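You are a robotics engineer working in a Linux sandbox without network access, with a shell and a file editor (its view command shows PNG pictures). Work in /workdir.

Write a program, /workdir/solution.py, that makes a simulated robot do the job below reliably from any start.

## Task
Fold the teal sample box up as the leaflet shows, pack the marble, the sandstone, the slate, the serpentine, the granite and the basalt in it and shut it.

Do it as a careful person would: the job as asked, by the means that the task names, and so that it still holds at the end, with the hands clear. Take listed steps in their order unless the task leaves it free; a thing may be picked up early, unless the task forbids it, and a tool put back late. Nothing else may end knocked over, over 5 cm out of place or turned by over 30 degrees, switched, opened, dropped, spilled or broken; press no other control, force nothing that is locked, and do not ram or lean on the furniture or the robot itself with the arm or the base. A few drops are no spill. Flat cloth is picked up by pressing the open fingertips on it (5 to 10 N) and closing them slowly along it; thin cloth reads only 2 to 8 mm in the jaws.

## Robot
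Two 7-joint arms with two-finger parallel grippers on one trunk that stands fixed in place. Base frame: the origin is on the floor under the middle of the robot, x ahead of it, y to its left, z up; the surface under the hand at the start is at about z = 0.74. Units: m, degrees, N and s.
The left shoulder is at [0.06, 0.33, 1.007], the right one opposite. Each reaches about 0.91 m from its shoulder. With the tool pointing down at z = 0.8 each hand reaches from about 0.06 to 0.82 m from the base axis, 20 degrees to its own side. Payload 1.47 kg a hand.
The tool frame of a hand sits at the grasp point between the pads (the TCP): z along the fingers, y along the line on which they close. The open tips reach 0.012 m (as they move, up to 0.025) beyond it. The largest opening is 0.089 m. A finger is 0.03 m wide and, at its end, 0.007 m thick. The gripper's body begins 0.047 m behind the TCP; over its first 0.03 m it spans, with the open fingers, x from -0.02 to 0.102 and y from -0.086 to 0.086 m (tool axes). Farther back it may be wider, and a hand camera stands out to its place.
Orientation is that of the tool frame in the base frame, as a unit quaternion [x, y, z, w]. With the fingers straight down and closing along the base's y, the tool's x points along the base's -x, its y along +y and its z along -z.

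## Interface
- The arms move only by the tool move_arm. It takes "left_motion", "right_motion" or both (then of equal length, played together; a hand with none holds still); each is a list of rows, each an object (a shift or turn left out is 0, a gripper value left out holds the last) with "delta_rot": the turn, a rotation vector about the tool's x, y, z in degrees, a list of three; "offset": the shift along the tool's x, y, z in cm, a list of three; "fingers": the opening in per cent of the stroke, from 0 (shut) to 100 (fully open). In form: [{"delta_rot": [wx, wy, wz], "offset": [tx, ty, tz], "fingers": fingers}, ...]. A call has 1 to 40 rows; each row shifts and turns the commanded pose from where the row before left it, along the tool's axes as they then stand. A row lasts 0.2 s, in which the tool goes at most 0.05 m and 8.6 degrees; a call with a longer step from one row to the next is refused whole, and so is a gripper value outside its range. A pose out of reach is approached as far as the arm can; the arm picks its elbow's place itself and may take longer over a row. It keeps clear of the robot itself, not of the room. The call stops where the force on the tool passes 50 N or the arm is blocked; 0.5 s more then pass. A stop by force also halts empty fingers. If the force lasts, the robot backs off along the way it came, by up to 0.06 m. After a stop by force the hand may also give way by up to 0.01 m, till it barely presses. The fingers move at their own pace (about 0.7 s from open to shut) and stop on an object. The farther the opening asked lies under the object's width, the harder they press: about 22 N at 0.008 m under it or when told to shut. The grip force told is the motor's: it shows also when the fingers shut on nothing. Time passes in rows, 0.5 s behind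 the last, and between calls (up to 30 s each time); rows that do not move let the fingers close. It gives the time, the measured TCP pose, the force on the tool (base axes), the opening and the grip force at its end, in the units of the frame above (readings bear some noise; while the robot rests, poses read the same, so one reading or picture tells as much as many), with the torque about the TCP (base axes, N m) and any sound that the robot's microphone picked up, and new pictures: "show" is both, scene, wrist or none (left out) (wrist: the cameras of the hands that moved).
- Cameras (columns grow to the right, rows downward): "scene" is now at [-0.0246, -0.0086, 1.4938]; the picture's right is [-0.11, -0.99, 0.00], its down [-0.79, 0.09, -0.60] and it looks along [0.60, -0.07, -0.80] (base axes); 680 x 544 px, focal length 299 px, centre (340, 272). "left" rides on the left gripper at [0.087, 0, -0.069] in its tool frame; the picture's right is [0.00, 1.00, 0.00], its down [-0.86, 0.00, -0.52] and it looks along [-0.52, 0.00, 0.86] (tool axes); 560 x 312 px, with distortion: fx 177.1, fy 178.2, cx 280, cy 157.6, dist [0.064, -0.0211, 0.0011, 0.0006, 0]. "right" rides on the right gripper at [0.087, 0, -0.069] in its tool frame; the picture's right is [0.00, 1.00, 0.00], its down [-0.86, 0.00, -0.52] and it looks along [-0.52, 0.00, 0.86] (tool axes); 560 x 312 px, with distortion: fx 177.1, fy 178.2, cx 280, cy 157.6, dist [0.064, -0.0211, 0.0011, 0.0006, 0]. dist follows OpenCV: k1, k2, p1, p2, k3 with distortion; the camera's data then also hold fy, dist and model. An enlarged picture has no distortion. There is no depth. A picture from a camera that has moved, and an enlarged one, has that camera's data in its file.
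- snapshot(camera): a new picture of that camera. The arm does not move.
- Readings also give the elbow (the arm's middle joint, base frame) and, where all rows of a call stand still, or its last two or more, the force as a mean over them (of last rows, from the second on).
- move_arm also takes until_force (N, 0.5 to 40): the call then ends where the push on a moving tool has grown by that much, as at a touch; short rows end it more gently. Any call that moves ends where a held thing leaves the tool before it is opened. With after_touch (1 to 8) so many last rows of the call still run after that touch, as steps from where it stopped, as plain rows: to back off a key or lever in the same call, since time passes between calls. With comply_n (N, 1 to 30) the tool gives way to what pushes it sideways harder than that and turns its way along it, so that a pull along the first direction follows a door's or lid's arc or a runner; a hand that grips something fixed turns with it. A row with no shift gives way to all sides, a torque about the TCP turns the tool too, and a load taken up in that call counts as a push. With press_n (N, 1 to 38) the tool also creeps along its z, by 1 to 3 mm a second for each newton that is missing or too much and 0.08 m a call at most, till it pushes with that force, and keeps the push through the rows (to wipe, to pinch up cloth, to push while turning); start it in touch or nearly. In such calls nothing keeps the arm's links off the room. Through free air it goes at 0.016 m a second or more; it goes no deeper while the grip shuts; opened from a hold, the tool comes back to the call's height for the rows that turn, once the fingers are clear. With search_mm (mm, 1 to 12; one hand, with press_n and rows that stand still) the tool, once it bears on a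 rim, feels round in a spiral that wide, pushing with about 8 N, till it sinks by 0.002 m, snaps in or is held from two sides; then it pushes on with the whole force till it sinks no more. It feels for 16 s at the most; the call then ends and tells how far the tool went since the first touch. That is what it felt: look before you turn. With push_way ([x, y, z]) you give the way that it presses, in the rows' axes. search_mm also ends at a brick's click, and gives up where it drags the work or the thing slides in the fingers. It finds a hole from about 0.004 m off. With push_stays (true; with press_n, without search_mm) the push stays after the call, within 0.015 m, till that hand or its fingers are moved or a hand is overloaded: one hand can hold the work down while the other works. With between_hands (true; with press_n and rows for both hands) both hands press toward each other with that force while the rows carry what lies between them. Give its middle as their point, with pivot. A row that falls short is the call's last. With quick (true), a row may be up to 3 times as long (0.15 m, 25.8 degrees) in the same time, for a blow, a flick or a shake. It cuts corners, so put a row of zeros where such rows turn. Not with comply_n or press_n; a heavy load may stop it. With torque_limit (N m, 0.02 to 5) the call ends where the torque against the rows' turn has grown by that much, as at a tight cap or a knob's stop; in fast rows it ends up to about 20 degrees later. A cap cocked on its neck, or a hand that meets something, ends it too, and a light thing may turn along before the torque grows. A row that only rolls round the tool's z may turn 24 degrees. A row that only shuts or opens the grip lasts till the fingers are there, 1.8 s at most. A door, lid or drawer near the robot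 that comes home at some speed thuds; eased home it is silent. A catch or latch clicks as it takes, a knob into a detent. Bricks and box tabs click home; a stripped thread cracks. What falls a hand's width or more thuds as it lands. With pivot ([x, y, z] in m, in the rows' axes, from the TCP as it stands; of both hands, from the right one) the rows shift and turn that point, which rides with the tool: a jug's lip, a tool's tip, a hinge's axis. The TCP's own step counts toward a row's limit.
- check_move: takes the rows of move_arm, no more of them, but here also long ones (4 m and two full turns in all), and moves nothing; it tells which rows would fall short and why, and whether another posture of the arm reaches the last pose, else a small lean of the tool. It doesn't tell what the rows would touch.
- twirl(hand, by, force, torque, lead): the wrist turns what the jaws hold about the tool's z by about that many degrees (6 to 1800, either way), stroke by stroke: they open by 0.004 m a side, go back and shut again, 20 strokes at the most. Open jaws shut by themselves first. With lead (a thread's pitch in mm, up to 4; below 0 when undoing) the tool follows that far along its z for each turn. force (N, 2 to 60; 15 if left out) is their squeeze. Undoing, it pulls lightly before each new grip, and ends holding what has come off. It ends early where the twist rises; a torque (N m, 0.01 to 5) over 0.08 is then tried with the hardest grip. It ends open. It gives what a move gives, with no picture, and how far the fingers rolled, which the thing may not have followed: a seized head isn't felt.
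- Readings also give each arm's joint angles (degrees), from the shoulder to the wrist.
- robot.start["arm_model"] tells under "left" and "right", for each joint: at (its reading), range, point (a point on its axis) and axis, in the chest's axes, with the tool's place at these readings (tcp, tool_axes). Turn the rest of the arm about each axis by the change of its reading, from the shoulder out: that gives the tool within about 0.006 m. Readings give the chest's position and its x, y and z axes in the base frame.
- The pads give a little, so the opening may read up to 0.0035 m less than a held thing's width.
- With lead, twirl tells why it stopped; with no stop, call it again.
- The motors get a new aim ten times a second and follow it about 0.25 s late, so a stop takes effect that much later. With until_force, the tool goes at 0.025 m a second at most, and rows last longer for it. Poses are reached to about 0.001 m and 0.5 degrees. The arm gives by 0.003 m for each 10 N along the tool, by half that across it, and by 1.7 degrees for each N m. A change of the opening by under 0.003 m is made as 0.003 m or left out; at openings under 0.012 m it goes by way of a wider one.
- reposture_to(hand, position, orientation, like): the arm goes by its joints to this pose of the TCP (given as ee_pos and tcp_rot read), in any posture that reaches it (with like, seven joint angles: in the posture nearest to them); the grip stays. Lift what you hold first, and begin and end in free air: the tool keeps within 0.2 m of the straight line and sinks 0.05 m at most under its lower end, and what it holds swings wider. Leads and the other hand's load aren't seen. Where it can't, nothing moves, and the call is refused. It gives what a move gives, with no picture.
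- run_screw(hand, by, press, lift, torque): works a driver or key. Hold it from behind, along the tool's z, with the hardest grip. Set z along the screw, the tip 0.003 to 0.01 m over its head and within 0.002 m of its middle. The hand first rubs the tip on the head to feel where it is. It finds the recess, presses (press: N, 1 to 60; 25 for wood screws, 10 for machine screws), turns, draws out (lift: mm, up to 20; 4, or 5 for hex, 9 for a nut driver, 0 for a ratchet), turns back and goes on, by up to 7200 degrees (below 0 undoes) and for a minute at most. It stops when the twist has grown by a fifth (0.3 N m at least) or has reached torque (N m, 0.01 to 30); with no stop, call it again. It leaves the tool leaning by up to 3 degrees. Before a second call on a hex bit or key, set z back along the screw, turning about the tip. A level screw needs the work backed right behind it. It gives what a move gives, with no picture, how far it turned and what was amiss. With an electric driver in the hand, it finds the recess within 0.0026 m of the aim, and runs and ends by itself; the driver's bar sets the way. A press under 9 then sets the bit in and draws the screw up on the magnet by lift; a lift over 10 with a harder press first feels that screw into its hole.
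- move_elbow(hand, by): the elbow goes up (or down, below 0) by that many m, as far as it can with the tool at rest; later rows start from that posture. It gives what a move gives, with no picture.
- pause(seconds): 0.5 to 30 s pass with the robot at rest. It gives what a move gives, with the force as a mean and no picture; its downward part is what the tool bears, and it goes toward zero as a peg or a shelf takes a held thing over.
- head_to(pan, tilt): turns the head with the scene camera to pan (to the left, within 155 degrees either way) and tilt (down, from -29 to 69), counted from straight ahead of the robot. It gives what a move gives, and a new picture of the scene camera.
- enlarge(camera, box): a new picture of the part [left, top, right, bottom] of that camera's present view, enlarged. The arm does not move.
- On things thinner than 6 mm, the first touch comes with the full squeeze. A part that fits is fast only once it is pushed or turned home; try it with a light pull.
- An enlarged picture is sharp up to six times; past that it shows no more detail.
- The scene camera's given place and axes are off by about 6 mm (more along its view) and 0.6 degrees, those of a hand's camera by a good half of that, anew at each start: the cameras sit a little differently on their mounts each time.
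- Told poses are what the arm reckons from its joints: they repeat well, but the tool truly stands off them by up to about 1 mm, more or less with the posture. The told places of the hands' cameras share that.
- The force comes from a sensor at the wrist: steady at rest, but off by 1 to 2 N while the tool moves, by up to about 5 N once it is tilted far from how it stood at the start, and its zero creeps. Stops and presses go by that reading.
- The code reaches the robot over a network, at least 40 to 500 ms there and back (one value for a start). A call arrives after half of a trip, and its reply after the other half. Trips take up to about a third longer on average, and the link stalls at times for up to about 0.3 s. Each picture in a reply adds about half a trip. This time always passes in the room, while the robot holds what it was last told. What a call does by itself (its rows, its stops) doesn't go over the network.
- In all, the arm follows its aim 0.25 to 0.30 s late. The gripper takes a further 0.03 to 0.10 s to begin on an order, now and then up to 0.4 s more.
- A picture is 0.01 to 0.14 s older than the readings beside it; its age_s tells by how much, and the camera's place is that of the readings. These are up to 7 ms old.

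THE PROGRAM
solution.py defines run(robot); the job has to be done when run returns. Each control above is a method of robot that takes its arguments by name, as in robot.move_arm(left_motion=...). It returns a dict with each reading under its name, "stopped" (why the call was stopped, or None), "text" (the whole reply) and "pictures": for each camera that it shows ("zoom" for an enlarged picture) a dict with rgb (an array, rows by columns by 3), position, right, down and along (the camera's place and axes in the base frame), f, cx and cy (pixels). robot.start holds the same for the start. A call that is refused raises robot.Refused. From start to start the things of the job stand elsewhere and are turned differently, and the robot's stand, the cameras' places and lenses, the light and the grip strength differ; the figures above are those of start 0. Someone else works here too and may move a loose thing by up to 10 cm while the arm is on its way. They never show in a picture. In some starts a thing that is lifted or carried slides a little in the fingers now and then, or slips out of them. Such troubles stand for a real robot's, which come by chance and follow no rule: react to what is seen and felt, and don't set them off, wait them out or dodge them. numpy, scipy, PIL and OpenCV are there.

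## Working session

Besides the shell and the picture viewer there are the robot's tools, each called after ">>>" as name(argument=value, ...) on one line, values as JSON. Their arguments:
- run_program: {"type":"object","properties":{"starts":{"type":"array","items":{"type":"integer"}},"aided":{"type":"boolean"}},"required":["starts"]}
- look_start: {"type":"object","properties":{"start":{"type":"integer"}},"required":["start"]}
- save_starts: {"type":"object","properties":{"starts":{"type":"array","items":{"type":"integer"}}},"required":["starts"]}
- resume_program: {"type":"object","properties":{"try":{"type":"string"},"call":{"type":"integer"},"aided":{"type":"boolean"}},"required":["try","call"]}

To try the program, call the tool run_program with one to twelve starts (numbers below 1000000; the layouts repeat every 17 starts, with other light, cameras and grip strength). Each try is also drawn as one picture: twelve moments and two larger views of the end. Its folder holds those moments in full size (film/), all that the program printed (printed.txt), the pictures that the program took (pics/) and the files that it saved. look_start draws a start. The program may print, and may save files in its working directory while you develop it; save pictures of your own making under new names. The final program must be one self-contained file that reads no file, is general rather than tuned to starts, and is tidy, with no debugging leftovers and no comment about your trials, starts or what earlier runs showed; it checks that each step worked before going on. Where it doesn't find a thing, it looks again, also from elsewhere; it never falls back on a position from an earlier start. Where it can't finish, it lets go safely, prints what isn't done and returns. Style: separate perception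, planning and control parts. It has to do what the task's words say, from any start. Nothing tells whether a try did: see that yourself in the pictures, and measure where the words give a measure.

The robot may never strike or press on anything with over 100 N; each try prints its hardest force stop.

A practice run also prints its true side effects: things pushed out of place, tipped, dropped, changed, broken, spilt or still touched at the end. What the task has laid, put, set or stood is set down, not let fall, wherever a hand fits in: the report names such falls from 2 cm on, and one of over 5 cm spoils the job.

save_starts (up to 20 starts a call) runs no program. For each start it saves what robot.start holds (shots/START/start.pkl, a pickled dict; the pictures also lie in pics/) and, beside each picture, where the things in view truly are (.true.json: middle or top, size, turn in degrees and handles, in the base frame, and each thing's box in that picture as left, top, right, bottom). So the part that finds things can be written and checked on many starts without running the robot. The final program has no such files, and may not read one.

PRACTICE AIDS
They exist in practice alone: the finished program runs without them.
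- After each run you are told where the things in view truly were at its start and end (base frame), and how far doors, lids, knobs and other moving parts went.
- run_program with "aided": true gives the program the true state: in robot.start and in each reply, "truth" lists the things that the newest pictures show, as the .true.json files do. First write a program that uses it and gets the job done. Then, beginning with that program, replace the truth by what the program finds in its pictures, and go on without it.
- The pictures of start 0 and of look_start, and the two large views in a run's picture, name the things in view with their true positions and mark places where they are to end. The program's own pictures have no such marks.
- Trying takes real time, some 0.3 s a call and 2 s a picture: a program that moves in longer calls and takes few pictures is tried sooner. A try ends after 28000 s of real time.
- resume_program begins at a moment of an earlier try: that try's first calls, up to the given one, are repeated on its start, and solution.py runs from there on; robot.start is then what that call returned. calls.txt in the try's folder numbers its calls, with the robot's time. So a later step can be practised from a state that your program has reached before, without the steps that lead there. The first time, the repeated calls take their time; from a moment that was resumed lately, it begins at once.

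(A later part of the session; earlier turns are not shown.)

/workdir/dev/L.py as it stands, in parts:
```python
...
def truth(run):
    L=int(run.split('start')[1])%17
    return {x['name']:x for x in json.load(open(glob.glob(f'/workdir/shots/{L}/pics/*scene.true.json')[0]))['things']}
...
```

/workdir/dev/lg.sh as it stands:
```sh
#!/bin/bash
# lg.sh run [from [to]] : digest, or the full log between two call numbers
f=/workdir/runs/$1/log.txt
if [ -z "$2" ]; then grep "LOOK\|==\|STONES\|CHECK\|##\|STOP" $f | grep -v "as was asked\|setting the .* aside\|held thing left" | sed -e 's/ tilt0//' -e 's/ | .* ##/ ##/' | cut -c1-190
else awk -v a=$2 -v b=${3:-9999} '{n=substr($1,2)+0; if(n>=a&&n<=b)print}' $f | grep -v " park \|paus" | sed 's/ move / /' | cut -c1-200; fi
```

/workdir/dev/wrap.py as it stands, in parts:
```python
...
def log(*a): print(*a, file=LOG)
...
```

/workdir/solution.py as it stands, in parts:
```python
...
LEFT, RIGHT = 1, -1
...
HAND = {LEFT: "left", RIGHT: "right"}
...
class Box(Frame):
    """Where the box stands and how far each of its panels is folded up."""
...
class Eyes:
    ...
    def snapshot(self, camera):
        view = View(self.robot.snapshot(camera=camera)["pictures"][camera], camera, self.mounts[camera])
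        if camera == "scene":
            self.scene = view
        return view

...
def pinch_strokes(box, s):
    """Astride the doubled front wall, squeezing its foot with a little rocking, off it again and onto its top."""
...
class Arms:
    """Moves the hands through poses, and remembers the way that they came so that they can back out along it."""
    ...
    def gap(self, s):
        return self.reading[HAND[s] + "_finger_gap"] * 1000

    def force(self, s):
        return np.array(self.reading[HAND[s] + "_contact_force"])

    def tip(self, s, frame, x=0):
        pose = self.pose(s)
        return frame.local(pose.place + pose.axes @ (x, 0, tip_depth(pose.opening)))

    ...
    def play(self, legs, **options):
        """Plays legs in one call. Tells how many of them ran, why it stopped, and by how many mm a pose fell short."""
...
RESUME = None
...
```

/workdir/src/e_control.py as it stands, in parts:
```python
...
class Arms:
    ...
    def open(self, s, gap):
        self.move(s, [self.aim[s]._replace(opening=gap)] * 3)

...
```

View /workdir/v/m.png

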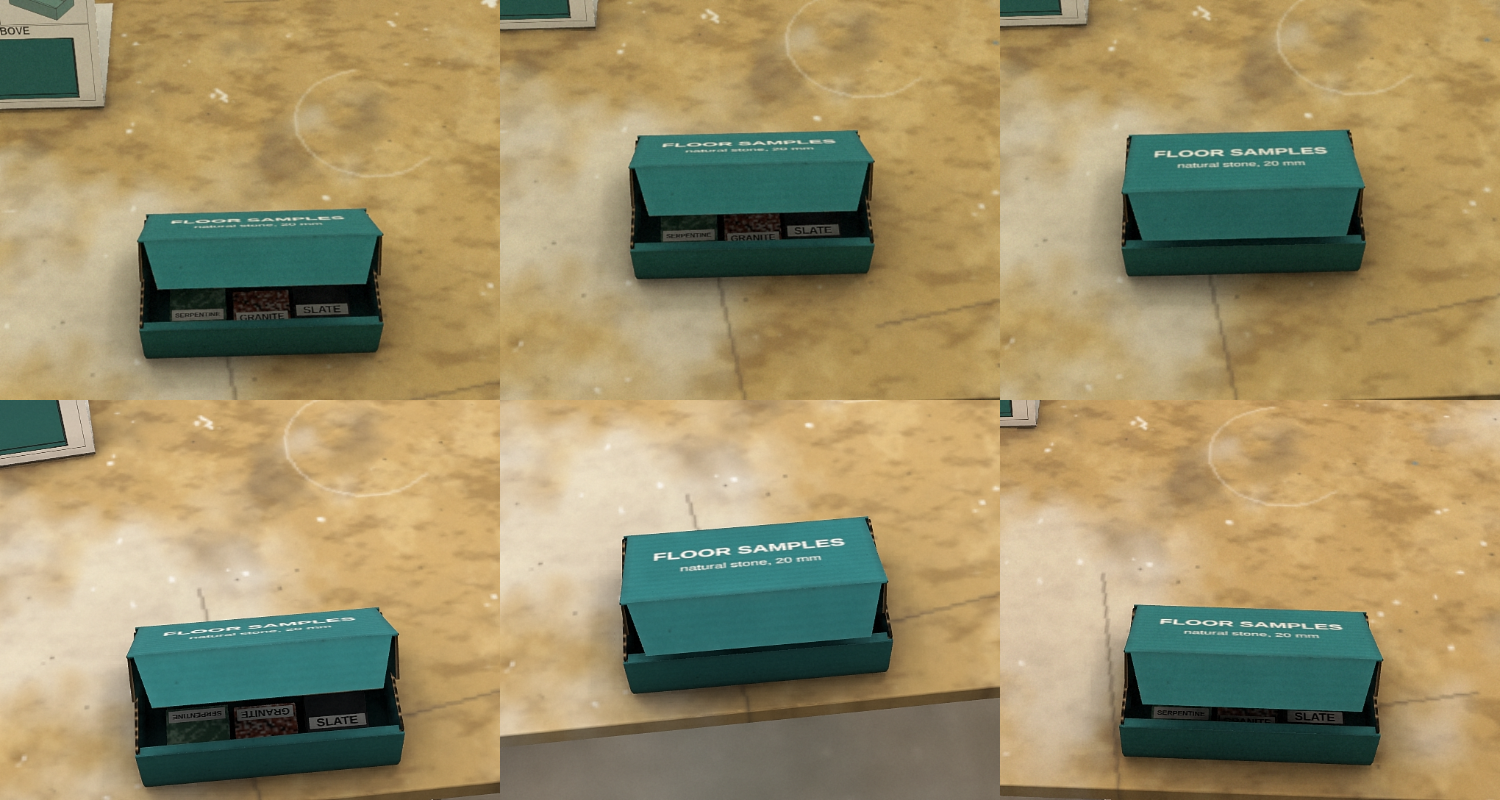

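```bash
cd /workdir; dev/lg.sh 067_start1018 137 185 | cut -c1-230; echo; dev/lg.sh 067_start1017 137 168 | cut -c1-200; grep -n "def roll_strokes" -A3 src/d_plan.py; grep -n "def side_grip" -A8 src/d_plan.py
```

```text
[137] LOOK (582.1,-4.7,739.8,-25.9) sup0.95 fw=24 ls=85 lfe=92 lbe=-12 rs=86 rfe=92 rbe=-15
[139] STONES marb[542.7 340.8] sand[ 651.7 -303.5] slat[ 427.6 -223.5] serp[543.5 262.9] gran[423.3 408.8] basa[ 541.9 -236.9]
[139] == locking the front wall (182s)
[140] approach | l11 [-192.3   15.2   73.9] F[ 0.7 -0.1  0.1] g0.0 | r11 [  37.8 -116.6   70.7] F[-0.1  0.3  0. ] g44.0
[142] grip_sides | r11 [  38.  -116.    19.2] F[ 0.2 -0.  -0.1] g44.0
[143] grip_sides | r4 [  38.  -110.9   19.5] F[ 0.2 -0.1  2.3] g2.7
[144] roll_front_wall | l10 [-192.2   15.3   24.1] F[ 0.6 -0.1  0.1] g0.0
[145] roll_front_wall | l18 [-85.2  15.1  88. ] F[-1.2 -0.3  0.6] g0.0
[146] roll_front_wall | l40 [-22.9  15.4  56.7] F[-4.8  0.2 12.9] g0.0
[147] roll_front_wall | l10 [-33.4  15.4  30.9] F[2.3 0.1 4.3] g0.0
[148] roll_front_wall | l8 [-21.7  15.4  14.1] F[ 1.6 -0.6  3.5] g0.0
[149] bear | l8 [-20.5  15.7   5.7] F[-7.9  0.6 21.9] g0.0
[150] let_go | r3 [  38.8 -111.6   18.2] F[-0.1  0.2 -0.1] g18.0
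[151] rise | r2 [  38.1 -111.6   83.5] F[ 0.   0.1 -0.1] g18.0
[152] seat_tabs | r12 [-50.8 -78.2  80. ] F[ 0.4  0.2 -0.1] g52.0
[153] seat_tabs | r15 [-50.  -77.4   6.5] F[ 0.1  0.  -0.1] g52.0
[154] seat_tabs | r21 [-59.7 -77.    5.2] F[-0.9 -0.5 -0.1] g9.5 STOP stopped in row 14 (left hand): the force on the tool passed its limit at 50 N (the readings are from after the
[155] back_out | r40 [  30.2 -110.    85.3] F[ 0.1  0.3 -0.1] g52.5
[156] back_out | r3 [  39.4 -112.8   17.9] F[0.2 0.1 0.1] g18.5
[163] LOOK (587.9,-7.7,739.8,-25.6) sup0.92 fw=92 wt=84 iw=93 ls=89 lfe=92 lbe=-12 rs=88 rfe=92 rbe=-15
[165] STONES marb[542.7 340.8] sand[ 651.7 -303.5] slat[ 427.6 -223.5] serp[543.5 262.9] gran[423.3 408.8] basa[ 541.9 -236.9]
[166] approach | l11 [-192.4   14.6   73.9] F[ 0.5 -0.2  0.1] g0.0 | r11 [  38.2 -115.9   70.4] F[ 0.2  0.1 -0.3] g44.0
[168] grip_sides | r11 [  38.2 -116.3   18.9] F[-0.1 -0.   0.1] g44.0
[169] grip_sides | r4 [  38.6 -111.3   19.4] F[-0.4 -0.1  0.4] g2.7
[170] roll_front_wall | l8 [-192.2   14.9   34.6] F[0.8 0.2 0.1] g0.0
[171] roll_front_wall | l19 [-85.8  14.8  87.8] F[0.8 0.  0. ] g0.0
[172] roll_front_wall | l40 [-25.8  14.6  47. ] F[ 0.9 -0.   0. ] g0.0 ## heard: click, click
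[173] roll_front_wall | l10 [-37.6  15.2  26.3] F[ 0.8 -0.1  0.1] g0.0
[174] roll_front_wall | l8 [-23.4  15.   10.7] F[ 0.8 -0.1  0.2] g0.0
[175] bear | l8 [-22.   14.9   5.5] F[-7.9  0.8 21.1] g0.0
[176] let_go | r3 [  38.5 -111.5   17.7] F[ 0.2  0.1 -0.2] g18.0
[177] rise | r2 [  38.  -112.    84.5] F[-0.1 -0.3 -0.4] g18.0
[178] rise | l3 [-23.1  15.1  87.7] F[ 0.5 -0.2 -0.2] g0.0
[185] LOOK (588.9,-8.3,739.8,-25.8) sup0.92 fw=92 wt=84 iw=93 ls=89 lfe=92 lbe=-12 rs=89 rfe=92 rbe=-15

[137] LOOK (484.1,-43.6,739.6,10.2) sup0.94 fw=26 ls=86 lfe=91 lbe=-18 rs=85 rfe=91 rbe=-17
[139] STONES marb[489.9 334.7] sand[ 418.6 -307.2] slat[ 634.5 -258.5] serp[557.2 217.7] gran[410.8 203.8] basa[ 335.5 -256.1]
[139] == locking the front wall (185s)
[140] approach | l12 [ 37.7 115.5  70.2] F[-0.2 -0.3 -0.2] g44.0 | r12 [-192.7  -14.5   73.6] F[0.  0.2 0.4] g0.0
[142] grip_sides | l11 [ 38.2 115.9  18.7] F[-0.1 -0.4 -0.4] g44.0
[143] grip_sides | l4 [ 38.3 111.   19. ] F[-0.9  0.2  2.8] g2.7
[144] roll_front_wall | r10 [-192.5  -14.2   26.8] F[-0.2  0.   0.2] g0.0
[145] roll_front_wall | r18 [-85.6 -14.6  87.9] F[-1.9  0.8  0.6] g0.0
[146] roll_front_wall | r40 [-23.8 -14.   54.7] F[-4.2 -0.1 12.5] g0.0
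[147] roll_front_wall | r10 [-32.4 -14.   31.5] F[2.1 0.4 6.7] g0.0
[148] roll_front_wall | r8 [-20.  -13.9  14.5] F[0.8 0.1 4.2] g0.0
[149] bear | r8 [-19.6 -14.5   6. ] F[-5.7 -1.2 22.2] g0.0
[150] let_go | l3 [ 37.8 111.4  17.9] F[-0.1 -0.3 -0.5] g18.0
[151] rise | l2 [ 38.5 111.2  83.2] F[ 0.1 -0.3 -0.4] g18.0
[152] seat_tabs | l12 [-50.3  77.7  80.6] F[-0.4 -0.3 -0.4] g52.0
[153] seat_tabs | l15 [-50.1  78.4   6.5] F[-0.3 -0.4 -0.1] g52.0
[154] seat_tabs | l21 [-60.2  78.7   4.8] F[-3.4  2.4 -0.5] g9.2
[155] seat_tabs | l22 [-60.5  78.6   4.7] F[-3.7  3.2 -0.4] g9.2
[156] seat_tabs | l7 [-62.   77.5   7.2] F[ 0.1 -0.2 -0.5] g19.6
[157] seat_tabs | l7 [-59.5  77.8  57.3] F[-0.1 -0.1 -0.4] g0.0
[158] bear | l6 [-59.2  78.   54. ] F[-1.9  2.9  8. ] g0.0 ## heard: click, click
[159] bear | l14 [-58.2  77.9  53.2] F[-5.2  8.5 23.8] g0.0
[160] rise | l1 [-59.4  78.1  73.2] F[-0.2 -0.3 -0.6] g0.0
[161] rise | r3 [-22.4 -15.   87.3] F[-0.1  0.2  0.4] g0.0
[168] LOOK (488.4,-43.2,739.6,10.0) sup0.88 fw=91 wt=84 iw=93 ls=88 lfe=91 lbe=-18 rs=89 rfe=91 rbe=-17
252:def roll_strokes(box, s):
253-    """Down before the front flap, up with it till it stands, and over its top till the inner wall hangs inside."""
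254-    outline = np.array([(7, 0), (-7, 0), (FINGER_BACK, 8), (-FINGER_BACK, 8)])
255-
195:def side_grip(box, s, u, w, lean):
196-    """Over the side wall, astride it, and closing on it."""
197-    def at(v, rise, gap):
198-        return tip_pose(box, (u, s * v, w + rise), leaning(lean), gap)
199-
200-    return at(116, 70 - w, 44), at(116, 0, 44), [at(113.5, 0, 24), at(SIDE_HINGE, 0, 12)] + [at(SIDE_HINGE, 0, 0)] * 2
201-
202-
203-def ear_strokes(box, s, end, pinch):
```

```bash
cd /workdir; for r in runs/06[47]_* runs/058_*; do echo -n "$r "; awk '/locking the front/{f=1} /bringing the back/{f=0} f&&/seat_tabs/{print}' $r/log.txt | sed -n 3,4p | sed 's/move seat_tabs//' | cut -c1-150 | tr '\n' ' '; echo; done | cut -c1-260; sed -n 1,80p dev/wrap.py
```

```text
runs/064_start1003 [171]  | l21 [-60.7  78.9   4.9] F[-1.8  2.1 -0.5] g9.6 [172]  | l22 [-61.2  78.6   5. ] F[-3.3  3.9 -0.3] g9.2 
runs/064_start1004 [184]  | r21 [-60.  -78.4   4.6] F[-1.3 -1.1  0.3] g9.5 [185]  | r22 [-60.2 -77.9   4.8] F[-2.  -4.5  0.4] g9.2 
runs/064_start1005 [196]  | l21 [-60.2  79.5   4.4] F[-2.8  4.3  0.1] g9.6 [197]  | l22 [-60.7  79.3   4.4] F[-4.1  4.6  0.3] g9.3 
runs/064_start1006 [146]  | l21 [-59.6  79.1   4.6] F[-1.4  3.1  0.5] g9.6 [147]  | l22 [-60.4  78.9   4.8] F[-2.1  3.4  0.7] g9.3 
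runs/064_start1007 [172]  | l21 [-59.7  79.    4.8] F[-2.8  2.2  0.1] g9.5 [173]  | l22 [-60.2  78.9   4.8] F[-4.5  2.3 -0.1] g9.5 
runs/064_start1008 [196]  | l21 [-60.5  77.7   5. ] F[-3.1  2.9 -0.4] g9.5 [197]  | l22 [-60.8  77.6   5.1] F[-4.8  4.4 -0.2] g9.5 
runs/064_start1009 [171]  | r21 [-59.1 -77.5   4. ] F[-1.5 -2.6  0.2] g9.7 [172]  | r22 [-59.7 -77.4   4.2] F[-2.6 -2.6  0.2] g9.7 
runs/064_start1010 [172]  | l21 [-59.9  79.3   4.6] F[-2.1  1.3 -0.6] g9.6 [173]  | l22 [-61.1  79.    4.7] F[-2.1  2.7 -0.1] g9.6 
runs/064_start1011 [171]  | l21 [-60.5  78.1   5.9] F[-3.8  3.5  0.7] g9.1 [172]  | l22 [-61.1  78.    6. ] F[-3.   3.1  0.7] g9.1 
runs/067_start1012 [154]  | r21 [-60.3 -78.6   4.5] F[-2.2 -2.8  0. ] g9.6 [155]  | r22 [-60.9 -78.4   4.5] F[-3.1 -3.3  0. ] g9.6 
runs/067_start1013 [154]  | r21 [-60.3 -78.8   3.7] F[-1.  -4.2  0. ] g9.5 [155]  | r22 [-61.1 -78.6   3.8] F[-2.9 -4.3 -0.1] g9.2 
runs/067_start1014 [154]  | r21 [-60.2 -78.    5.5] F[-2.3 -3.7  0.5] g9.6 [155]  | r22 [-60.3 -77.6   5.6] F[-4.4 -3.4  0.4] g9.6 
runs/067_start1015 [154]  | r21 [-60.8 -79.    4.7] F[-1.4 -2.2 -0.5] g9.1 [155]  | r22 [-60.5 -78.5   5. ] F[-0.5 -2.6 -0.6] g9.1 
runs/067_start1016 [154]  | l21 [-60.   79.3   5.1] F[-0.8  2.7 -0.3] g15.6 [155]  | l22 [-60.7  79.4   5.9] F[-3.   4.2 -0.3] g9.6 
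runs/067_start1017 [154]  | l21 [-60.2  78.7   4.8] F[-3.4  2.4 -0.5] g9.2 [155]  | l22 [-60.5  78.6   4.7] F[-3.7  3.2 -0.4] g9.2 
runs/067_start1018 [154]  | r21 [-59.7 -77.    5.2] F[-0.9 -0.5 -0.1] g9.5 STOP stopped in row 14 (left hand): the force on the tool passed its limit at 50 N (the readin 
runs/067_start1019 [154]  | r21 [-61.3 -79.5   3.7] F[-3.4 -2.5  0.6] g9.5 [155]  | r22 [-61.7 -79.3   3.7] F[-5.7 -2.5  1. ] g9.2 
runs/058_start19 [160]  | l21 [-60.   79.1   3.9] F[-1.5  3.4 -0.1] g15.3 [161]  | l22 [-60.8  78.8   4.2] F[-4.2  4.4  1.5] g9.5 
runs/058_start20 [146]  | l21 [-59.5  79.4   4. ] F[-0.5  2.8  0.2] g14.4 [147]  | l22 [-61.1  79.1   4.2] F[-3.   3.7  0.1] g9.3 
runs/058_start23 [146]  | r21 [-59.3 -77.7   3.4] F[-1.8 -3.3 -0.6] g9.7 [147]  | r22 [-60.6 -76.9   3.6] F[-2.1 -2.1 -0.6] g9.1 
runs/058_start24 [172]  | l21 [-61.4  78.4   6. ] F[-1.5  3.8  0.2] g9.6 [173]  | l22 [-62.   78.    6.2] F[-2.3  3.3  0.1] g9.6 
runs/058_start27 [146]  | r21 [-60.  -80.3   5.7] F[-2.7 -3.  -0.4] g9.6 [147]  | r22 [-61.4 -80.3   5.6] F[-4.7 -5.3 -0.2] g9.3 
runs/058_start28 [146]  | r21 [-59.8 -79.    4.3] F[-2.1 -0.8 -0.6] g9.5 [147]  | r22 [-60.9 -78.6   4.5] F[-2.  -3.1 -0.5] g9.5 
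runs/058_start29 [171]  | r21 [-59.6 -79.1   5.6] F[-1.1 -2.3 -0.1] g9.7 [172]  | r22 [-60.5 -78.8   5.8] F[-2.6 -3.1  0.1] g9.2 
runs/058_start30 [152]  | l21 [-59.8  79.2   5.6] F[-3.6  3.5  0.2] g9.2 [153]  | l22 [-59.9  78.9   5.7] F[-3.6  3.6  0. ] g9.2 
runs/058_start32 [160]  | r21 [-60.2 -79.    4.7] F[-2.3 -2.9  0. ] g9.2 [161]  | r22 [-60.3 -78.8   5. ] F[-1.9 -5.  -0.5] g9.6 
runs/058_start33 


# ---------------------------------------------------------------- dev wrapper
import pickle, base64, zlib, time, traceback
np.set_printoptions(precision=1, suppress=True, linewidth=220)
RESUME = None
STOP_AFTER = None
LOG = open("log.txt", "w", buffering=1)
def log(*a): print(*a, file=LOG)
class Spy:
    def __init__(s, r): s.r = r; s.n = 0; s.start = r.start; s.Refused = r.Refused; s.truth = {}; s.job = None
    def __getattr__(s, name):
        def f(**kw):
            out = getattr(s.r, name)(**kw); s.n += 1
            if out.get("truth"):
                t = out["truth"]; t = t.get("things", t) if isinstance(t, dict) else t
                s.truth = {x["name"].replace("teal sample box ", "").replace("lid wing", "wing").replace("lid flap", "tuck flap"): x for x in t}
            if "left_ee_pos" in out and s.job.box is not None and name != "reposture_to":
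                b = s.job.box; line = f"[{s.n}] {name[:4]} {traceback.extract_stack()[-1].name if 0 else [f.name for f in traceback.extract_stack() if f.name not in ('f','call','move','move_together','play','pinch','descend','press','<lambda>','ach')][-1]}"
                for h in ("left", "right"):
                    if h + "_motion" in kw:
                        R = Rotation.from_quat(out[h + "_tcp_rot"]).as_matrix(); g = out[h + "_finger_gap"] * 1000
                        line += f" | {h[0]}{len(kw[h+'_motion'])} {b.local(np.array(out[h+'_ee_pos'])*1000+R[:,2]*tip_depth(g))} F{np.array(out[h+'_contact_force'])@b.axes} g{g:.1f}"
                if out["stopped"]: line += " STOP " + out["stopped"][:110]
                for l in out["text"].splitlines():
                    if "out of reach" in l or "heard" in l: line += " ## " + l[:200]
                log(line)
            return out
        return f
def compare(job, spy):
    b, T = job.box, spy.truth; o = f"[{spy.n}] LOOK ({b.origin[0]:.1f},{b.origin[1]:.1f},{b.origin[2]:.1f},{b.yaw:.1f}) sup{np.mean(support(b, job.eyes.last_look)):.2f}"
    t = T.get("teal sample box")
    if t: o += f" err{b.origin[:2]-np.array(t['centre'][:2])*1000} {wrap(b.yaw-t['yaw']-90,180):.1f} tilt{t['tilt']}"
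    for k, v in b.folds.items():
        tr = T.get(k, {}).get("now")
        if abs(v) > 2 or abs(tr or 0) > 2:
            o += f" {''.join(w[0] for w in k.split()) if ' ' in k else k}={v:.0f}" + (f"/{tr:.0f}" if tr is not None and abs(tr - v) > 1.5 else "")
    return o
class Stop(Exception): pass
def run(robot):
    spy = Spy(robot); job = spy.job = Job(spy); look, achieve, check, find = job.look, job.achieve, job.eyes.check_stone, job.eyes.find_stones
    skipping = [RESUME is not None]; t0 = time.time()
    def look2(guesses, moved):
        try: look(guesses, moved)
        finally: pickle.dump((job.eyes.mounts, [(g.origin, g.yaw, g.folds) for g in guesses], moved, spy.truth), open(f"look{spy.n}.pkl", "wb"))
        log(compare(job, spy))
    def err(name, st):
        t = spy.truth.get(name); return f"{name[:4]}" + (f"{st.origin[:2]-np.array(t['centre'][:2])*1000}{wrap(st.yaw-t['yaw'],180):.0f}" if t else f"{st.origin[:2]}")
    def check2(s, guess, *a):
        st = check(s, guess, *a); name = job.goal.split()[2]
        log(f"[{spy.n}] check", st and err(name, st), st and job.box.local(st.origin)); return st
    def find2(*a):
        f = find(*a); log(f"[{spy.n}] STONES", " ".join(err(n, s) for n, s in f.items())); return f
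    def ach(goal, *a, **k):
        if skipping[0] and goal != RESUME[0]: return
        skipping[0] = False
        log(f"[{spy.n}] == {goal} ({time.time()-t0:.0f}s)")
        e = job.eyes
        pickle.dump((spy.n, goal, dict(box=(job.box.origin, job.box.yaw, job.box.folds), table=job.table.__dict__ | {"cells": None}, loose={n: (s.origin, s.yaw, s.size) for n, s in job.loose.items()},
                    packed={n: (s.origin, s.yaw, s.size) for n, s in job.packed.items()}, locked=job.arms.clicks, mounts=e.mounts, white=e.white)), open(f"state{spy.n}.pkl", "wb"))
        achieve(goal, *a, **k)
        if goal == STOP_AFTER: raise Stop
    lid = job.eyes.look_at_lid
    def lid2(s, box):
        pickle.dump((job.eyes.mounts, [(box.origin, box.yaw, box.folds)], {}, spy.truth), open(f"lid{spy.n+1}.pkl", "wb"))
        b = lid(s, box); log(f"[{spy.n}] CHECK lid", *(f"{k}={box.folds[k]:.1f}>{b.folds[k]:.1f}/{spy.truth.get(k, {}).get('now')}" for k in ("back wall", "lid", "tuck flap")), b.origin - box.origin); return b
    job.eyes.look_at_lid = lid2
    note = job.note
    def note2(name, st): note(name, st); log(f"[{spy.n}] CHECK noted", err(name, st), st.size, job.box.local(st.origin), round(wrap(st.yaw - job.box.yaw, 180)), name in job.packed, [spy.truth.get(name, {}).get(k) for k in ("centre", "tilt")])
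    job.note = note2
    job.look, job.achieve, job.eyes.check_stone, job.eyes.find_stones = look2, ach, check2, find2
    if RESUME:
        def survey():
            st = pickle.loads(zlib.decompress(base64.b64decode(RESUME[1])))
            job.box = Box(*st["box"]); job.table = TableMap.__new__(TableMap); job.table.__dict__.update(st["table"])
            job.table.cells = np.indices(TableMap.SHAPE).transpose(1, 2, 0) * TableMap.CELL + TableMap.CORNER
            job.loose = {n: Stone(*s) for n, s in st["loose"].items()}; job.arms.clicks = 2 * bool(st["locked"])
            job.packed = {n: Stone(*s) if len(s) == 3 else Stone((*s, 3), 90) for n, s in st["packed"].items()}
            job.eyes.mounts, job.eyes.white = st["mounts"], st["white"]; job.eyes.snapshot("scene")
            for s in HAND: job.arms.reposture(s)
```

```bash
cd /workdir; cat build.py; sed -n 80,100p dev/wrap.py; tail -15 runs/067_start1018/printed.txt | cut -c1-400; sed -n 150,160p runs/067_start1018/calls.txt | cut -c1-200; ls runs/067_start1018/state*; cat dev/sub.py
```

```text
"""build.py final | dev [run state-number] [stop=goal]"""
import sys,glob,pickle,zlib,base64
s="".join(open(f).read() for f in sorted(glob.glob('/workdir/src/*.py')))
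if sys.argv[1]=='dev':
    w=open('/workdir/dev/wrap.py').read(); a=[x for x in sys.argv[2:] if not x.startswith('stop=')]
    for x in sys.argv[2:]:
        if x.startswith('stop='): w=w.replace("STOP_AFTER = None","STOP_AFTER = %r"%x[5:])
    if a:
        n,goal,st=pickle.load(open(f'/workdir/runs/{a[0]}/state{a[1]}.pkl','rb')); print(n,goal)
        w=w.replace("RESUME = None","RESUME = (%r,%r)"%(goal,base64.b64encode(zlib.compress(pickle.dumps(st))).decode()))
    s+=w
open('/workdir/solution.py','w').write(s); compile(s,'solution.py','exec')
            for s in HAND: job.arms.reposture(s)
            job.look([job.box], {})
        job.survey = survey
    try: job.do(); print("DONE", compare(job, spy))
    except Trouble as trouble: job.give_up(trouble)
    except Stop: print("stopped", compare(job, spy))
While locking the front wall: stopped in row 14 (left hand): the force on the tool passed its limit at 50 N (the readings are from after the stop); the commanded pose is now the measured one
DONE [456] LOOK (468.4,-33.3,739.8,-0.1) sup0.23 fw=92 wt=84 iw=93 bw=90 lid=91 tf=89 ls=92 lfe=92 lbe=93 lw=88 rs=91 rfe=92 rbe=93 rw=88
150 329.3 s move_arm
151 330.3 s move_arm
152 333.3 s move_arm
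153 336.9 s move_arm
154 340.2 s move_arm
155 348.8 s move_arm
156 350.0 s move_arm
157 351.2 s move_arm
158 352.2 s move_arm
159 356.0 s move_arm
160 357.7 s reposture_to
runs/067_start1018/state106.pkl
runs/067_start1018/state125.pkl
runs/067_start1018/state139.pkl
runs/067_start1018/state187.pkl
runs/067_start1018/state202.pkl
runs/067_start1018/state221.pkl
runs/067_start1018/state240.pkl
runs/067_start1018/state254.pkl
runs/067_start1018/state274.pkl
runs/067_start1018/state29.pkl
runs/067_start1018/state294.pkl
runs/067_start1018/state314.pkl
runs/067_start1018/state334.pkl
runs/067_start1018/state354.pkl
runs/067_start1018/state374.pkl
runs/067_start1018/state387.pkl
runs/067_start1018/state402.pkl
runs/067_start1018/state415.pkl
runs/067_start1018/state429.pkl
runs/067_start1018/state58.pkl
runs/067_start1018/state87.pkl
A,B,C,D,E_,F=['/workdir/src/'+n for n in ('a_geometry.py','b_see.py','c_see2.py','d_plan.py','e_control.py','f_job.py')]
def sub(p,a,b,n=1):
    s=open(p).read(); assert s.count(a)>=1,(p,a); assert n==0 or s.count(a)==1,('many',a); open(p,'w').write(s.replace(a,b))
def cut(p,start,end,new):
    s=open(p).read(); assert s.count(start)==1,start; a=s.index(start); b=s.index(end,a+1) if end else len(s); open(p,'w').write(s[:a]+new+s[b:])
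```

```bash
cd /workdir; python3 build.py dev 067_start1018 139; cat >> solution.py <<'E'

def run(robot):
    st = pickle.loads(zlib.decompress(base64.b64decode(RESUME[1]))); box = Box(*st["box"]); arms = Arms(robot)
    down, squeeze, rock, off, onto = pinch_strokes(box, RIGHT)
    arms.aim[RIGHT] = down[-1]
    legs = arms.legs({RIGHT: squeeze}, 3, 8)
    def show(k): print(k, *(f"{HAND[s][0]} {arms.tip(s, box)} F{arms.force(s) @ box.axes} g{arms.gap(s):.1f}" for s in HAND), arms.reading["stopped"])
    show(0)
    for k in range(0, len(legs), 2):
        arms.play(legs[k:k+2]); show(k + 2)
    robot.snapshot(camera="scene")
E
```

```text
139 locking the front wall
```

>>> resume_program(try="067_start1018", call=153)

```text
start 1018: the program ran to its end; ended at 348 s after 12 calls; force stops 0; side effects: samplebox is still touched; samplebox front is still touched; samplebox inner is still touched; picture: runs/068_start1018/film.png
truly, at the start (base frame, m): teal sample box middle [0.576, -0.007, 0.741], turned -116.0 degrees; marble middle [0.542, 0.341, 0.75], turned 28.0 degrees; teal sample box inside top [0.578, -0.008, 0.743], turned -116.0 degrees; sandstone middle [0.652, -0.303, 0.75], turned -174.0 degrees; slate middle [0.427, -0.223, 0.75], turned 45.0 degrees; serpentine middle [0.543, 0.263, 0.75], turned 18.0 degrees; granite middle [0.422, 0.408, 0.75], turned 118.0 degrees; basalt middle [0.542, -0.236, 0.75], turned 44.0 degrees; teal sample box inner wall middle [0.442, 0.059, 0.741], turned to -0.0 degrees (shut 90.0, open 0.0); teal sample box right front ear middle [0.433, -0.09, 0.741], turned to -0.0 degrees (shut 90.0, open 0.0); teal sample box left front ear middle [0.553, 0.157, 0.741], turned to -0.0 degrees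 (shut 90.0, open 0.0); teal sample box right side middle [0.516, -0.13, 0.741], turned to 0.0 degrees (shut 90.0, open 0.0); teal sample box wall top middle [0.468, 0.046, 0.741], turned to -0.0 degrees (shut 90.0, open 0.0); teal sample box front wall middle [0.494, 0.034, 0.741], turned to -0.0 degrees (shut 90.0, open 0.0); teal sample box right back ear middle [0.599, -0.17, 0.741], turned to 0.0 degrees (shut 90.0, open 0.0); teal sample box left side middle [0.637, 0.116, 0.741], turned to 0.0 degrees (shut 90.0, open 0.0)
truly, at the end (base frame, m): teal sample box middle [0.585, -0.005, 0.741], turned -115.0 degrees; marble middle [0.542, 0.341, 0.75], turned 28.0 degrees; teal sample box inside top [0.587, -0.006, 0.743], turned -115.0 degrees; sandstone middle [0.652, -0.303, 0.75], turned -174.0 degrees; slate middle [0.427, -0.223, 0.75], turned 45.0 degrees; serpentine middle [0.543, 0.263, 0.75], turned 18.0 degrees; granite middle [0.422, 0.408, 0.75], turned 118.0 degrees; basalt middle [0.542, -0.236, 0.75], turned 44.0 degrees; teal sample box right front ear middle [0.492, -0.053, 0.768], turned to 89.6 degrees (shut 90.0, open 0.0); teal sample box inner wall middle [0.53, 0.02, 0.77], turned to 108.7 degrees (shut 90.0, open 0.0); teal sample box front wall middle [0.525, 0.023, 0.767], turned to 89.9 degrees (shut 90.0, open 0.0); teal sample box wall top middle [0.528, 0.022, 0.794], turned to 71.5 degrees (shut 90.0, open 0.0); teal sample box right side middle [0.537, -0.107, 0.767], turned to 88.6 degrees (shut 90.0, open 0.0); teal sample box left front ear middle [0.563, 0.097, 0.768], turned to 89.6 degrees (shut 90.0, open 0.0); teal sample box left side middle [0.633, 0.096, 0.767], turned to 88.5 degrees (shut 90.0, open 0.0); teal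 sample box back wall middle [0.669, -0.044, 0.741], turned to 0.1 degrees (shut 90.0, open 0.0)
truly, parts that move: teal sample box inner wall turns from 90 (shut) to 0 (open) degrees: -0 at the start, -0 to 109.5 on the way, 108.7 at the end; teal sample box right front ear turns from 90 (shut) to 0 (open) degrees: -0 at the start, -34 to 161.3 on the way, 89.6 at the end; teal sample box left front ear turns from 90 (shut) to 0 (open) degrees: -0 at the start, -27.4 to 160.8 on the way, 89.6 at the end; teal sample box right side turns from 90 (shut) to 0 (open) degrees: 0 at the start, 0 to 148.3 on the way, 88.6 at the end; teal sample box wall top turns from 90 (shut) to 0 (open) degrees: -0 at the start, -0 to 96.8 on the way, 71.5 at the end; teal sample box front wall turns from 90 (shut) to 0 (open) degrees: -0 at the start, -0 to 91.1 on the way, 89.9 at the end; teal sample box right back ear turns from 90 (shut) to 0 (open) degrees: 0 at the start, -33.9 to 0.1 on the way, -14.9 at the end; teal sample box left side turns from 90 (shut) to 0 (open) degrees: 0 at the start, 0 to 146.1 on the way, 88.5 at the end
0 l [-19.8  15.6   5.6] F[-5.7  0.2 22.1] g0.0 r [-49.8 -77.4   6.6] F[ 0.1  0.  -0.1] g52.0 None
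2 l [-19.8  15.5   5.6] F[-6.1  0.2 22.1] g0.0 r [-50.5 -78.1   5.8] F[ 3.2  2.  -0.1] g38.5 None
4 l [-18.4  14.9   5.6] F[-3.  -0.7 20.5] g0.0 r [-54.2 -78.9   3. ] F[-1.9 -0.9 -0.4] g26.0 None
6 l [-18.   14.8   5.6] F[-4.2 -0.  22.5] g0.0 r [-53.8 -78.9   3.1] F[ 1.2 -2.2 -2.7] g25.3 None
8 l [-18.   15.    5.6] F[-4.   0.  22.5] g0.0 r [-53.9 -78.8   3.1] F[ 1.1 -2.1 -2.7] g25.3 None
10 l [-17.   15.9   5.9] F[ 0.4 -0.3 18. ] g0.0 r [-59.9 -78.5   4.2] F[-1.2 -2.1 -2.6] g9.5 None
12 l [-16.9  15.9   5.9] F[-1.6  0.5 21.1] g0.0 r [-59.8 -78.4   4.1] F[-2.4 -2.3 -0.9] g9.5 None
14 l [-16.9  15.9   5.9] F[-1.3  0.5 21. ] g0.0 r [-59.8 -78.4   4.1] F[-2.5 -2.  -0.9] g9.5 None
16 l [-16.8  16.    5.9] F[-1.5  0.5 21.2] g0.0 r [-59.8 -78.3   4.1] F[-0.9 -2.1 -1.1] g9.5 None
18 l [-16.8  16.    5.9] F[-1.3  0.5 21.1] g0.0 r [-59.8 -78.3   4.1] F[-1.8 -1.6 -1. ] g9.5 None
20 l [-16.8  16.    5.9] F[-1.3  0.6 21. ] g0.0 r [-59.7 -78.3   4.1] F[-2.1 -1.2 -1.1] g9.5 None
22 l [-16.8  16.    5.9] F[-1.3  0.6 21. ] g0.0 r [-59.7 -78.3   4.1] F[-2.1 -1.2 -0.9] g9.5 None
```

```bash
cd /workdir; cat > dev/jumps.py <<'E'
import re,glob,sys,numpy as np
for d in sorted(glob.glob('/workdir/runs/0[5-9]*')+glob.glob('/workdir/runs/1*')):
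    if int(d.split('/')[-1][:3])<int(sys.argv[1]): continue
    try: L=open(d+'/log.txt').read().splitlines()
    except: continue
    last={};goal='';box=None
    for l in L:
        if '==' in l: goal=l
        if 'STONES' in l:
            for n,x,y in re.findall(r'(\w{4})\[ *(-?[\d.]+) +(-?[\d.]+) *\]',l):
                p=np.array([float(x),float(y)])
                if n in last and np.linalg.norm(p-last[n])>8: print(d.split('/')[-1],l.split()[0],n,last[n],p,goal[:50])
                last[n]=p
        m=re.search(r'LOOK \(([-\d.]+),([-\d.]+)',l)
        if m:
            p=np.array([float(m[1]),float(m[2])])
            if box is not None and np.linalg.norm(p-box)>15 and 'bringing' not in goal and 'straight' not in goal: print(d.split('/')[-1],l.split()[0],'BOX',box,p,goal[:50])
            box=p
E
python3 dev/jumps.py 56
```

```text
058_start23 [233] sand [ 626.2 -197.6] [ 625.2 -299.3] [215] == setting the sandstone aside (310s)
058_start23 [251] slat [ 534.5 -191.6] [ 513.9 -252.6] [233] == setting the slate aside (327s)
058_start24 [245] sand [ 756.  -145.1] [ 695.9 -225.3] [227] == setting the sandstone aside (302s)
058_start27 [233] serp [696.6 191.4] [697.5 372.3] [215] == setting the serpentine aside (299s)
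058_start29 [258] slat [ 745.3 -181.1] [ 706. -282.] [240] == setting the slate aside (333s)
058_start30 [243] sand [ 823.4 -177.4] [ 705.2 -237. ] [225] == setting the sandstone aside (311s)
063_start28 [233] gran [0.7 1.3] [ -5.3 149. ] [185] == packing the granite (270s)
063_start28 [250] gran [ -5.3 149. ] [1.  1.3] [185] == packing the granite (270s)
063_start28 [267] gran [1.  1.3] [ -5.7 150. ] [185] == packing the granite (270s)
063_start28 [281] basa [ 0.  -0.7] [-21.  -82.1] [267] == packing the basalt (360s)
063_start28 [366] gran [ -5.7 150. ] [0.7 1.3] [349] == packing the granite (453s)
063_start28 [366] basa [-19.4 -87.3] [-0.4 -1.3] [349] == packing the granite (453s)
063_start28 [434] gran [ 2.3 -2.7] [ -5.7 152. ] [349] == packing the granite (453s)
064_start1004 [153] BOX [536.2 161.6] [497.1 179.6] [142] == folding the front wall (230s)
064_start1007 [363] serp [738.4 395.9] [678.7 495.5] [343] == packing the serpentine (506s)
064_start1009 [260] slat [ 534.9 -189.2] [ 494.6 -228.6] [240] == setting the slate aside (409s)
064_start1010 [246] sand [ 757.  -145.2] [ 697.  -247.4] [226] == setting the sandstone aside (355s)
064_start1011 [260] basa [ 754.8 -314. ] [ 694.9 -455.4] [240] == setting the basalt aside (357s)
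067_start1012 [243] slat [ 595.6 -201.4] [ 596.4 -282.9] [223] == setting the slate aside (339s)
067_start1013 [243] serp [695.8 190.7] [696.4 392.5] [223] == setting the serpentine aside (300s)
067_start1015 [243] slat [ 745.7 -181.3] [ 707.3 -280.3] [223] == setting the slate aside (330s)
067_start1016 [243] sand [ 823.9 -177.4] [ 704.8 -257.7] [223] == setting the sandstone aside (338s)
```

```bash
cd /workdir; sed -n 150,370p src/c_see2.py; cat dev/x_drop.py
```

```text
        weights = np.r_[np.ones(4), facing, np.array([0.3, 0.5, 0.3, 0.8]) * labelled]
        scores = contrast / (contrast + (0.25 if labelled else 0.1)) @ weights / weights.sum()
        if scores.max() > best[1]:
            best = (trial.but(origins[scores.argmax()], yaw), scores.max())
    return best


def fit_edges(view, guess, shift, twist, labelled):
    """The block within a shift and a twist of the guess, by its edges from coarse to fine, and how well it shows."""
    stone = guess
    if shift:
        stone, _ = search_stone(view, stone, shift, twist, (2.5, 3, 8), labelled)
        stone, _ = search_stone(view, stone, 3, 6, (1.6, 1, 2), labelled)
    return search_stone(view, stone, 1.32, 2.8, (1.3, 0.33, 0.7), labelled)


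def lettering(name):
    """A likeness of the name as it is printed on a label, a cell for each mm."""
    sheet = cv2.putText(np.zeros((120, 900), np.uint8), name.upper(), (10, 100), cv2.FONT_HERSHEY_SIMPLEX, 3, 255, 10)
    left, top, width, height = cv2.boundingRect(sheet)
    ink = cv2.resize(sheet[top:top + height, left:left + width], (min(440, 74 * len(name)), min(83, 550 // len(name))))
    rim = (np.array([120, 490]) - ink.shape) // 2
    label = cv2.GaussianBlur(np.pad(ink.astype(np.float32), np.column_stack([rim, rim])), (0, 0), 7)
    return -cv2.resize(label, (49, 12), interpolation=cv2.INTER_AREA)


LETTERINGS = [lettering(name) for name in STONES]


def search_label(view, stone, shift, twist):
    """The place and turn, within a shift and a twist, at which a stone's name shows best, with how well (up to 1)."""
    grey = cv2.GaussianBlur(view.rgb[..., 1], (0, 0), 0.6 * view.focal[0] / np.linalg.norm(stone.origin - view.place))
    rows, columns = np.mgrid[-5.5 - shift:6 + shift, -24 - shift:24.5 + shift]
    top = np.dstack([-columns, rows + LABEL_OFFSET, np.full(rows.shape, stone.size[2])])
    best = (-1, stone)
    for yaw in stone.yaw + np.arange(-twist, twist + 1, 4):
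        trial = stone.but(stone.origin, yaw)
        patch = sample(grey, view.project(trial.origin + top @ trial.axes.T))
        for letters in LETTERINGS:
            _, score, _, (column, row) = cv2.minMaxLoc(cv2.matchTemplate(patch, letters, cv2.TM_CCOEFF_NORMED))
            if score > best[0]:
                best = (score, trial.but(trial.point(shift - column, row - shift, 0), yaw))
    return best


def fit_stone(view, guess, shift, twist):
    """The stone, label up, within a shift and a twist of the guess, and how well it shows."""
    legible, stone = search_label(view, guess, shift, twist)
    if legible < 0.68:
        legible, stone = search_label(view, guess, 2 * shift, twist)
    stone, score = fit_edges(view, guess, shift, twist, True) if legible < 0.66 else fit_edges(view, stone, 0, 0, True)
    return stone, score + max(0, legible - 0.6)


def top_pixels(view, stone, middle, half):
    """The pixels of a grid over a strip of the stone's top, given by its middle along y and its half size."""
    grid = np.mgrid[-1:1:15j, -1:1:7j].reshape(2, -1).T * half + (0, middle)
    return view.project(stone.origin + np.column_stack([grid, np.full(len(grid), stone.size[2])]) @ stone.axes.T)


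def stone_colours(view, stone):
    """The logarithms of the colours of the stone's top and of its label's paper."""
    top = sample(view.rgb, top_pixels(view, stone, -9, (22, 7))).mean(0)
    paper = np.percentile(sample(view.rgb, top_pixels(view, stone, LABEL_OFFSET, (21, 5))), 80, axis=0)
    return np.log(top + 5), np.log(paper + 5)


def fit_bare(view, guess, shift, twist):
    """The stone within a shift and a twist of the guess, whichever face is up, and how well it shows."""
    stone, score = fit_edges(view, guess, shift, twist, False)
    card = np.mean(sample(view.teal, top_pixels(view, stone, 0, stone.size[:2] / 2 - 2)) > 0.7)
    return stone, score - max(0, card - 0.15)


def spot_stones(view, table, box):
    """The sightings of stones that lie label up on the table around the box."""
    top = table.at_height(table.height + STONE_SIZE[2])
    pixels = view.project(top)
    grey = np.log(view.rgb[..., 1] + 25)
    busy = np.hypot(cv2.Sobel(grey, -1, 1, 0), cv2.Sobel(grey, -1, 0, 1))
    busy = np.clip(busy - 0.3, 0, 1) * (cv2.dilate(silhouette(box, view), np.ones((11, 11), np.uint8)) == 0)
    busy = sample(cv2.GaussianBlur(busy, (0, 0), 2), pixels) * (table.room > 0) * view.shows(pixels)
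    busy = cv2.GaussianBlur(busy, (0, 0), 11 / table.CELL)
    peaks = (busy == cv2.dilate(busy, table.disc(28))) & (busy > 0.04) & view.shows(pixels, 25) & (table.room > 10)
    places = top[peaks][np.argsort(-busy[peaks])] - STONE_SIZE[2] * UP
    fits = [fit_stone(view, Stone(place, 0), 20, 180) for place in places[:9]]
    return [Sighting(stone, score, *stone_colours(view, stone)) for stone, score in fits if score > 0.45]


def changed_places(before, now, table):
    """The places on the table where something of a stone's size has come or gone, the largest first."""
    pixels = now.project(table.at_height(table.height + 14))
    change = np.log(sample(now.rgb, pixels) + 25) - np.log(sample(before.rgb, pixels) + 25)
    change = np.linalg.norm(cv2.GaussianBlur(change - np.median(change, axis=(0, 1)), (0, 0), 0.8), axis=2)
    changed = ((change > 0.07) & (table.room > 0) & now.shows(pixels)).astype(np.uint8)
    changed = cv2.morphologyEx(cv2.morphologyEx(changed, cv2.MORPH_CLOSE, table.disc(4)), cv2.MORPH_OPEN, table.disc(8))
    count, parts = cv2.connectedComponents(changed)
    blobs = sorted((table.at_height(table.height)[parts == part] for part in range(1, count)), key=len, reverse=True)
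    return [blob.mean(0) for blob in blobs[:12]]


def spot_stray(view, place, table, box, known):
    """A stone other than the known ones: at the place, however it lies, or label up anywhere in view; else None."""
    ground = place + CARD * UP * np.all(np.abs(box.local(place)[:2]) < (WALL_HINGE, SIDE_HINGE))
    fits = []
    for level, size in ((0, STONE_SIZE), (0, ON_SIDE), (10, STONE_SIZE), (20, STONE_SIZE)):
        stone, score = fit_bare(view, Stone(ground + level * UP, 0, size), 21, 90)
        fits.append((stone, score - 0.03 * (level > 0)))
    fits += [sighting[:2] for sighting in spot_stones(view, table, box) if sighting.score > 0.7]
    fits = [fit for fit in fits if all(np.linalg.norm(fit[0].origin - stone.origin) > 18 for stone in known)]
    stone, score = max(fits, key=lambda fit: fit[1], default=(None, 0))
    return stone if score > 0.52 else None


def name_stones(sightings, white, names):
    """Tells by their colours which of the sightings are these stones."""
    distinct = []
    for sighting in sorted(sightings, key=lambda one: -one.score):
        if all(np.linalg.norm(sighting.stone.origin - other.stone.origin) > 30 for other in distinct):
            distinct.append(sighting)
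    costs = np.array([[np.linalg.norm(one.colour - white - STONE_COLOURS[name]) + 2 * max(0, 0.55 - one.score)
                       for one in distinct] for name in names]).reshape(len(names), -1)
    return {names[row]: distinct[column].stone for row, column in zip(*linear_sum_assignment(np.minimum(costs, 0.5)))
            if costs[row, column] < 0.35}


class Eyes:
    """Takes pictures and keeps what has been learnt about the cameras."""

    def __init__(self, robot):
        self.robot = robot
        self.mounts = {name: np.zeros(6) for name in ("scene", *HAND.values())}
        self.scene = self.window = self.last_look = self.white = None

    def snapshot(self, camera):
        view = View(self.robot.snapshot(camera=camera)["pictures"][camera], camera, self.mounts[camera])
        if camera == "scene":
            self.scene = view
        return view

    def enlarge(self, window):
        return View(self.robot.enlarge(camera="scene", box=window)["pictures"]["zoom"], "scene", self.mounts["scene"])

    def window_on(self, points, least=0.25):
        """A part of the scene picture that holds these points and has at least that share of its width."""
        pixels, size = self.scene.project(np.atleast_2d(points)), self.scene.size
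        span = size * np.clip(np.max((np.ptp(pixels, axis=0) + 16) / size), least, 1)
        corner = np.clip((pixels.min(0) + pixels.max(0) - span) / 2, 0, size - span)
        return [int(value) for value in (*corner, *(corner + span))]

    def look_at(self, guesses, moved):
        """The box after a step that may have changed these folds. The likelier guess comes first."""
        for least in (0.25, 0.4, 0.6):
            if least > 0.5:
                self.face(guesses[0].origin)
            self.window = self.window_on(np.vstack([guess.corners() for guess in guesses]), least)
            view = self.last_look = self.enlarge(self.window)
            fits = [fit_box(guess, view, moved) for guess in guesses]
            found = fits[np.argmax([evidence(fit, view) - 5 * rank for rank, fit in enumerate(fits)])]
            if np.mean(support(found, view)) > 0.55:
                return found
        raise Trouble("the box does not look as it should")

    def look_at_lid(self, s, box):
        """The box with its lid as a hand's camera sees it from the side, where a gap shows best."""
        view = self.snapshot(HAND[s])
        guesses = (box, search_fold(box, view, "lid", 30, 96))
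        return max((refine_box(guess, [view], ["lid"], (4, 3, 2), 6) for guess in guesses),
                   key=lambda fit: evidence(fit, view))

    def flaps_are_in(self, box):
        """Whether the last look shows no flap sticking out from under the shut lid."""
        box = box.but(folds=dict.fromkeys(FLAPS, 88))
        return all(search_fold(box, self.last_look, name, 0, 90).folds[name] > 50 for name in FLAPS)

    def face(self, place):
        x, y, z = place - self.scene.place
        self.robot.head_to(pan=float(np.degrees(np.arctan2(y, x))),
                           tilt=float(min(68, np.degrees(np.arctan2(-z, np.hypot(x, y))))))
        self.snapshot("scene")

    def box_has_moved(self, box):
        return stray_teal(box, self.last_look, self.enlarge(self.window)) > 300

    def find_blank(self):
        """The flat blank, looked for with the head as it stands and then turned."""
        for head in (None, (0, 55), (25, 50), (-25, 50)):
            if head:
                self.robot.head_to(pan=head[0], tilt=head[1])
            guess = search_box(Box((530, 0, TABLE_Z), 0), self.snapshot("scene"), np.arange(-270, 271, 10.0),
                               np.arange(-60, 61, 4.0))
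            self.window = self.window_on(guess.corners() + (guess.corners() - guess.origin) * (0.1, 0.1, 0))
            self.last_look = self.enlarge(self.window)
            found, _ = calibrate(guess, [self.last_look], 3)
            if np.mean(support(found, self.last_look)) > 0.7:
                return found
        raise Trouble("the flat box is not to be seen")

    def find_stones(self, names, table, box):
        """Those of the stones that can be seen on the table."""
        sightings, found = [], {}
        for x, y in ((560, 300), (560, -290), (760, -200), (760, 250), (400, 400), (400, -400), (400, 0), (700, -500),
                     (650, 500)):
            sightings += spot_stones(self.enlarge(self.window_on([x, y, table.height], 0.28)), table, box)
            if sightings:
                best = sorted(sightings, key=lambda one: -one.score)[:3]
                white = np.median([one.paper for one in best], axis=0) if self.white is None else self.white
                found = name_stones(sightings, white, names)
                if len(found) == len(names):
                    self.white = white
                    break
        return found

    def check_stone(self, s, guess):
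        """The stone near the guess as a hand's camera sees it, or None."""
        view = self.snapshot(HAND[s])
        fits = [fit_stone(view, guess.but(guess.origin, guess.yaw + half_turn), 6, 8) for half_turn in (0, 180)]
        stone, score = max(fits, key=lambda fit: fit[1])
        if score < 0.6 or guess.size[2] > STONE_SIZE[2]:
            stone, score = fit_bare(view, guess, 9, 16)
        return guess.but(stone.origin, guess.yaw + wrap(stone.yaw - guess.yaw, 180)) if score > 0.5 else None

# ---- dev experiment: lose stones on purpose
_set_down = Job.set_down
PLAN = {"marble": 0.35, "sandstone": 0.8, "slate": 1.0, "serpentine": 0.88, "granite": 0.85, "basalt": 0.93}
def set_down(self, goal, grip, slide, points):
    name = self.goal.split()[2]; share = PLAN.pop(name, None)
    if share is None: return _set_down(self, goal, grip, slide, points)
    arms, s = self.arms, grip.hand
    end = stone_pose(goal, grip, 6, grip.width - 12)
    path = carry_path(s, arms.aim[s], end, self.box, grip.width, goal.size[1 - grip.across], points)
    path = path[:max(2, int(round(share * len(path))))]
    arms.move(s, path[:1], 20, holding=True); arms.move(s, path[1:], 35, holding=True)
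    arms.open(s, grip.width + 9); arms.trail = []
    log(f"[0] CHECK dropped {name} at", self.box.local(arms.pose(s).place))
    raise Trouble("dropped")
Job.set_down = set_down
```

```bash
cd /workdir; cat > dev/jumps0.py <<'E'
exec(open('/workdir/dev/L.py').read())
cnt=0
for d in sorted(glob.glob('/workdir/runs/0[5-9]*')+glob.glob('/workdir/runs/1*')):
    run=d.split('/')[-1]
    if int(run[:3])<int(sys.argv[1]): continue
    try: L=open(d+'/log.txt').read().splitlines()
    except: continue
    if not any('feel_table' in l for l in L) : continue
    T=truth(run); cnt+=1
    l=[l for l in L if 'STONES' in l]
    if not l: continue
    for n,x,y in re.findall(r'(\w{4})\[ *(-?[\d.]+) +(-?[\d.]+) *\]',l[0]):
        p=np.array([float(x),float(y)]); t=[v for k,v in T.items() if k.startswith(n)][0]
        e=p-np.array(t['centre'][:2])*1000
        if min(np.linalg.norm(e),np.linalg.norm(p))>5: print(run,n,e)
    m=re.search(r'LOOK \(([-\d.]+),([-\d.]+)',[l for l in L if 'LOOK' in l][0]); e=np.array([float(m[1]),float(m[2])])-np.array(T['teal sample box']['centre'][:2])*1000
    if np.linalg.norm(e)>4: print(run,'box',e)
print(cnt)
E
python3 dev/jumps0.py 56
```

```text
0
```

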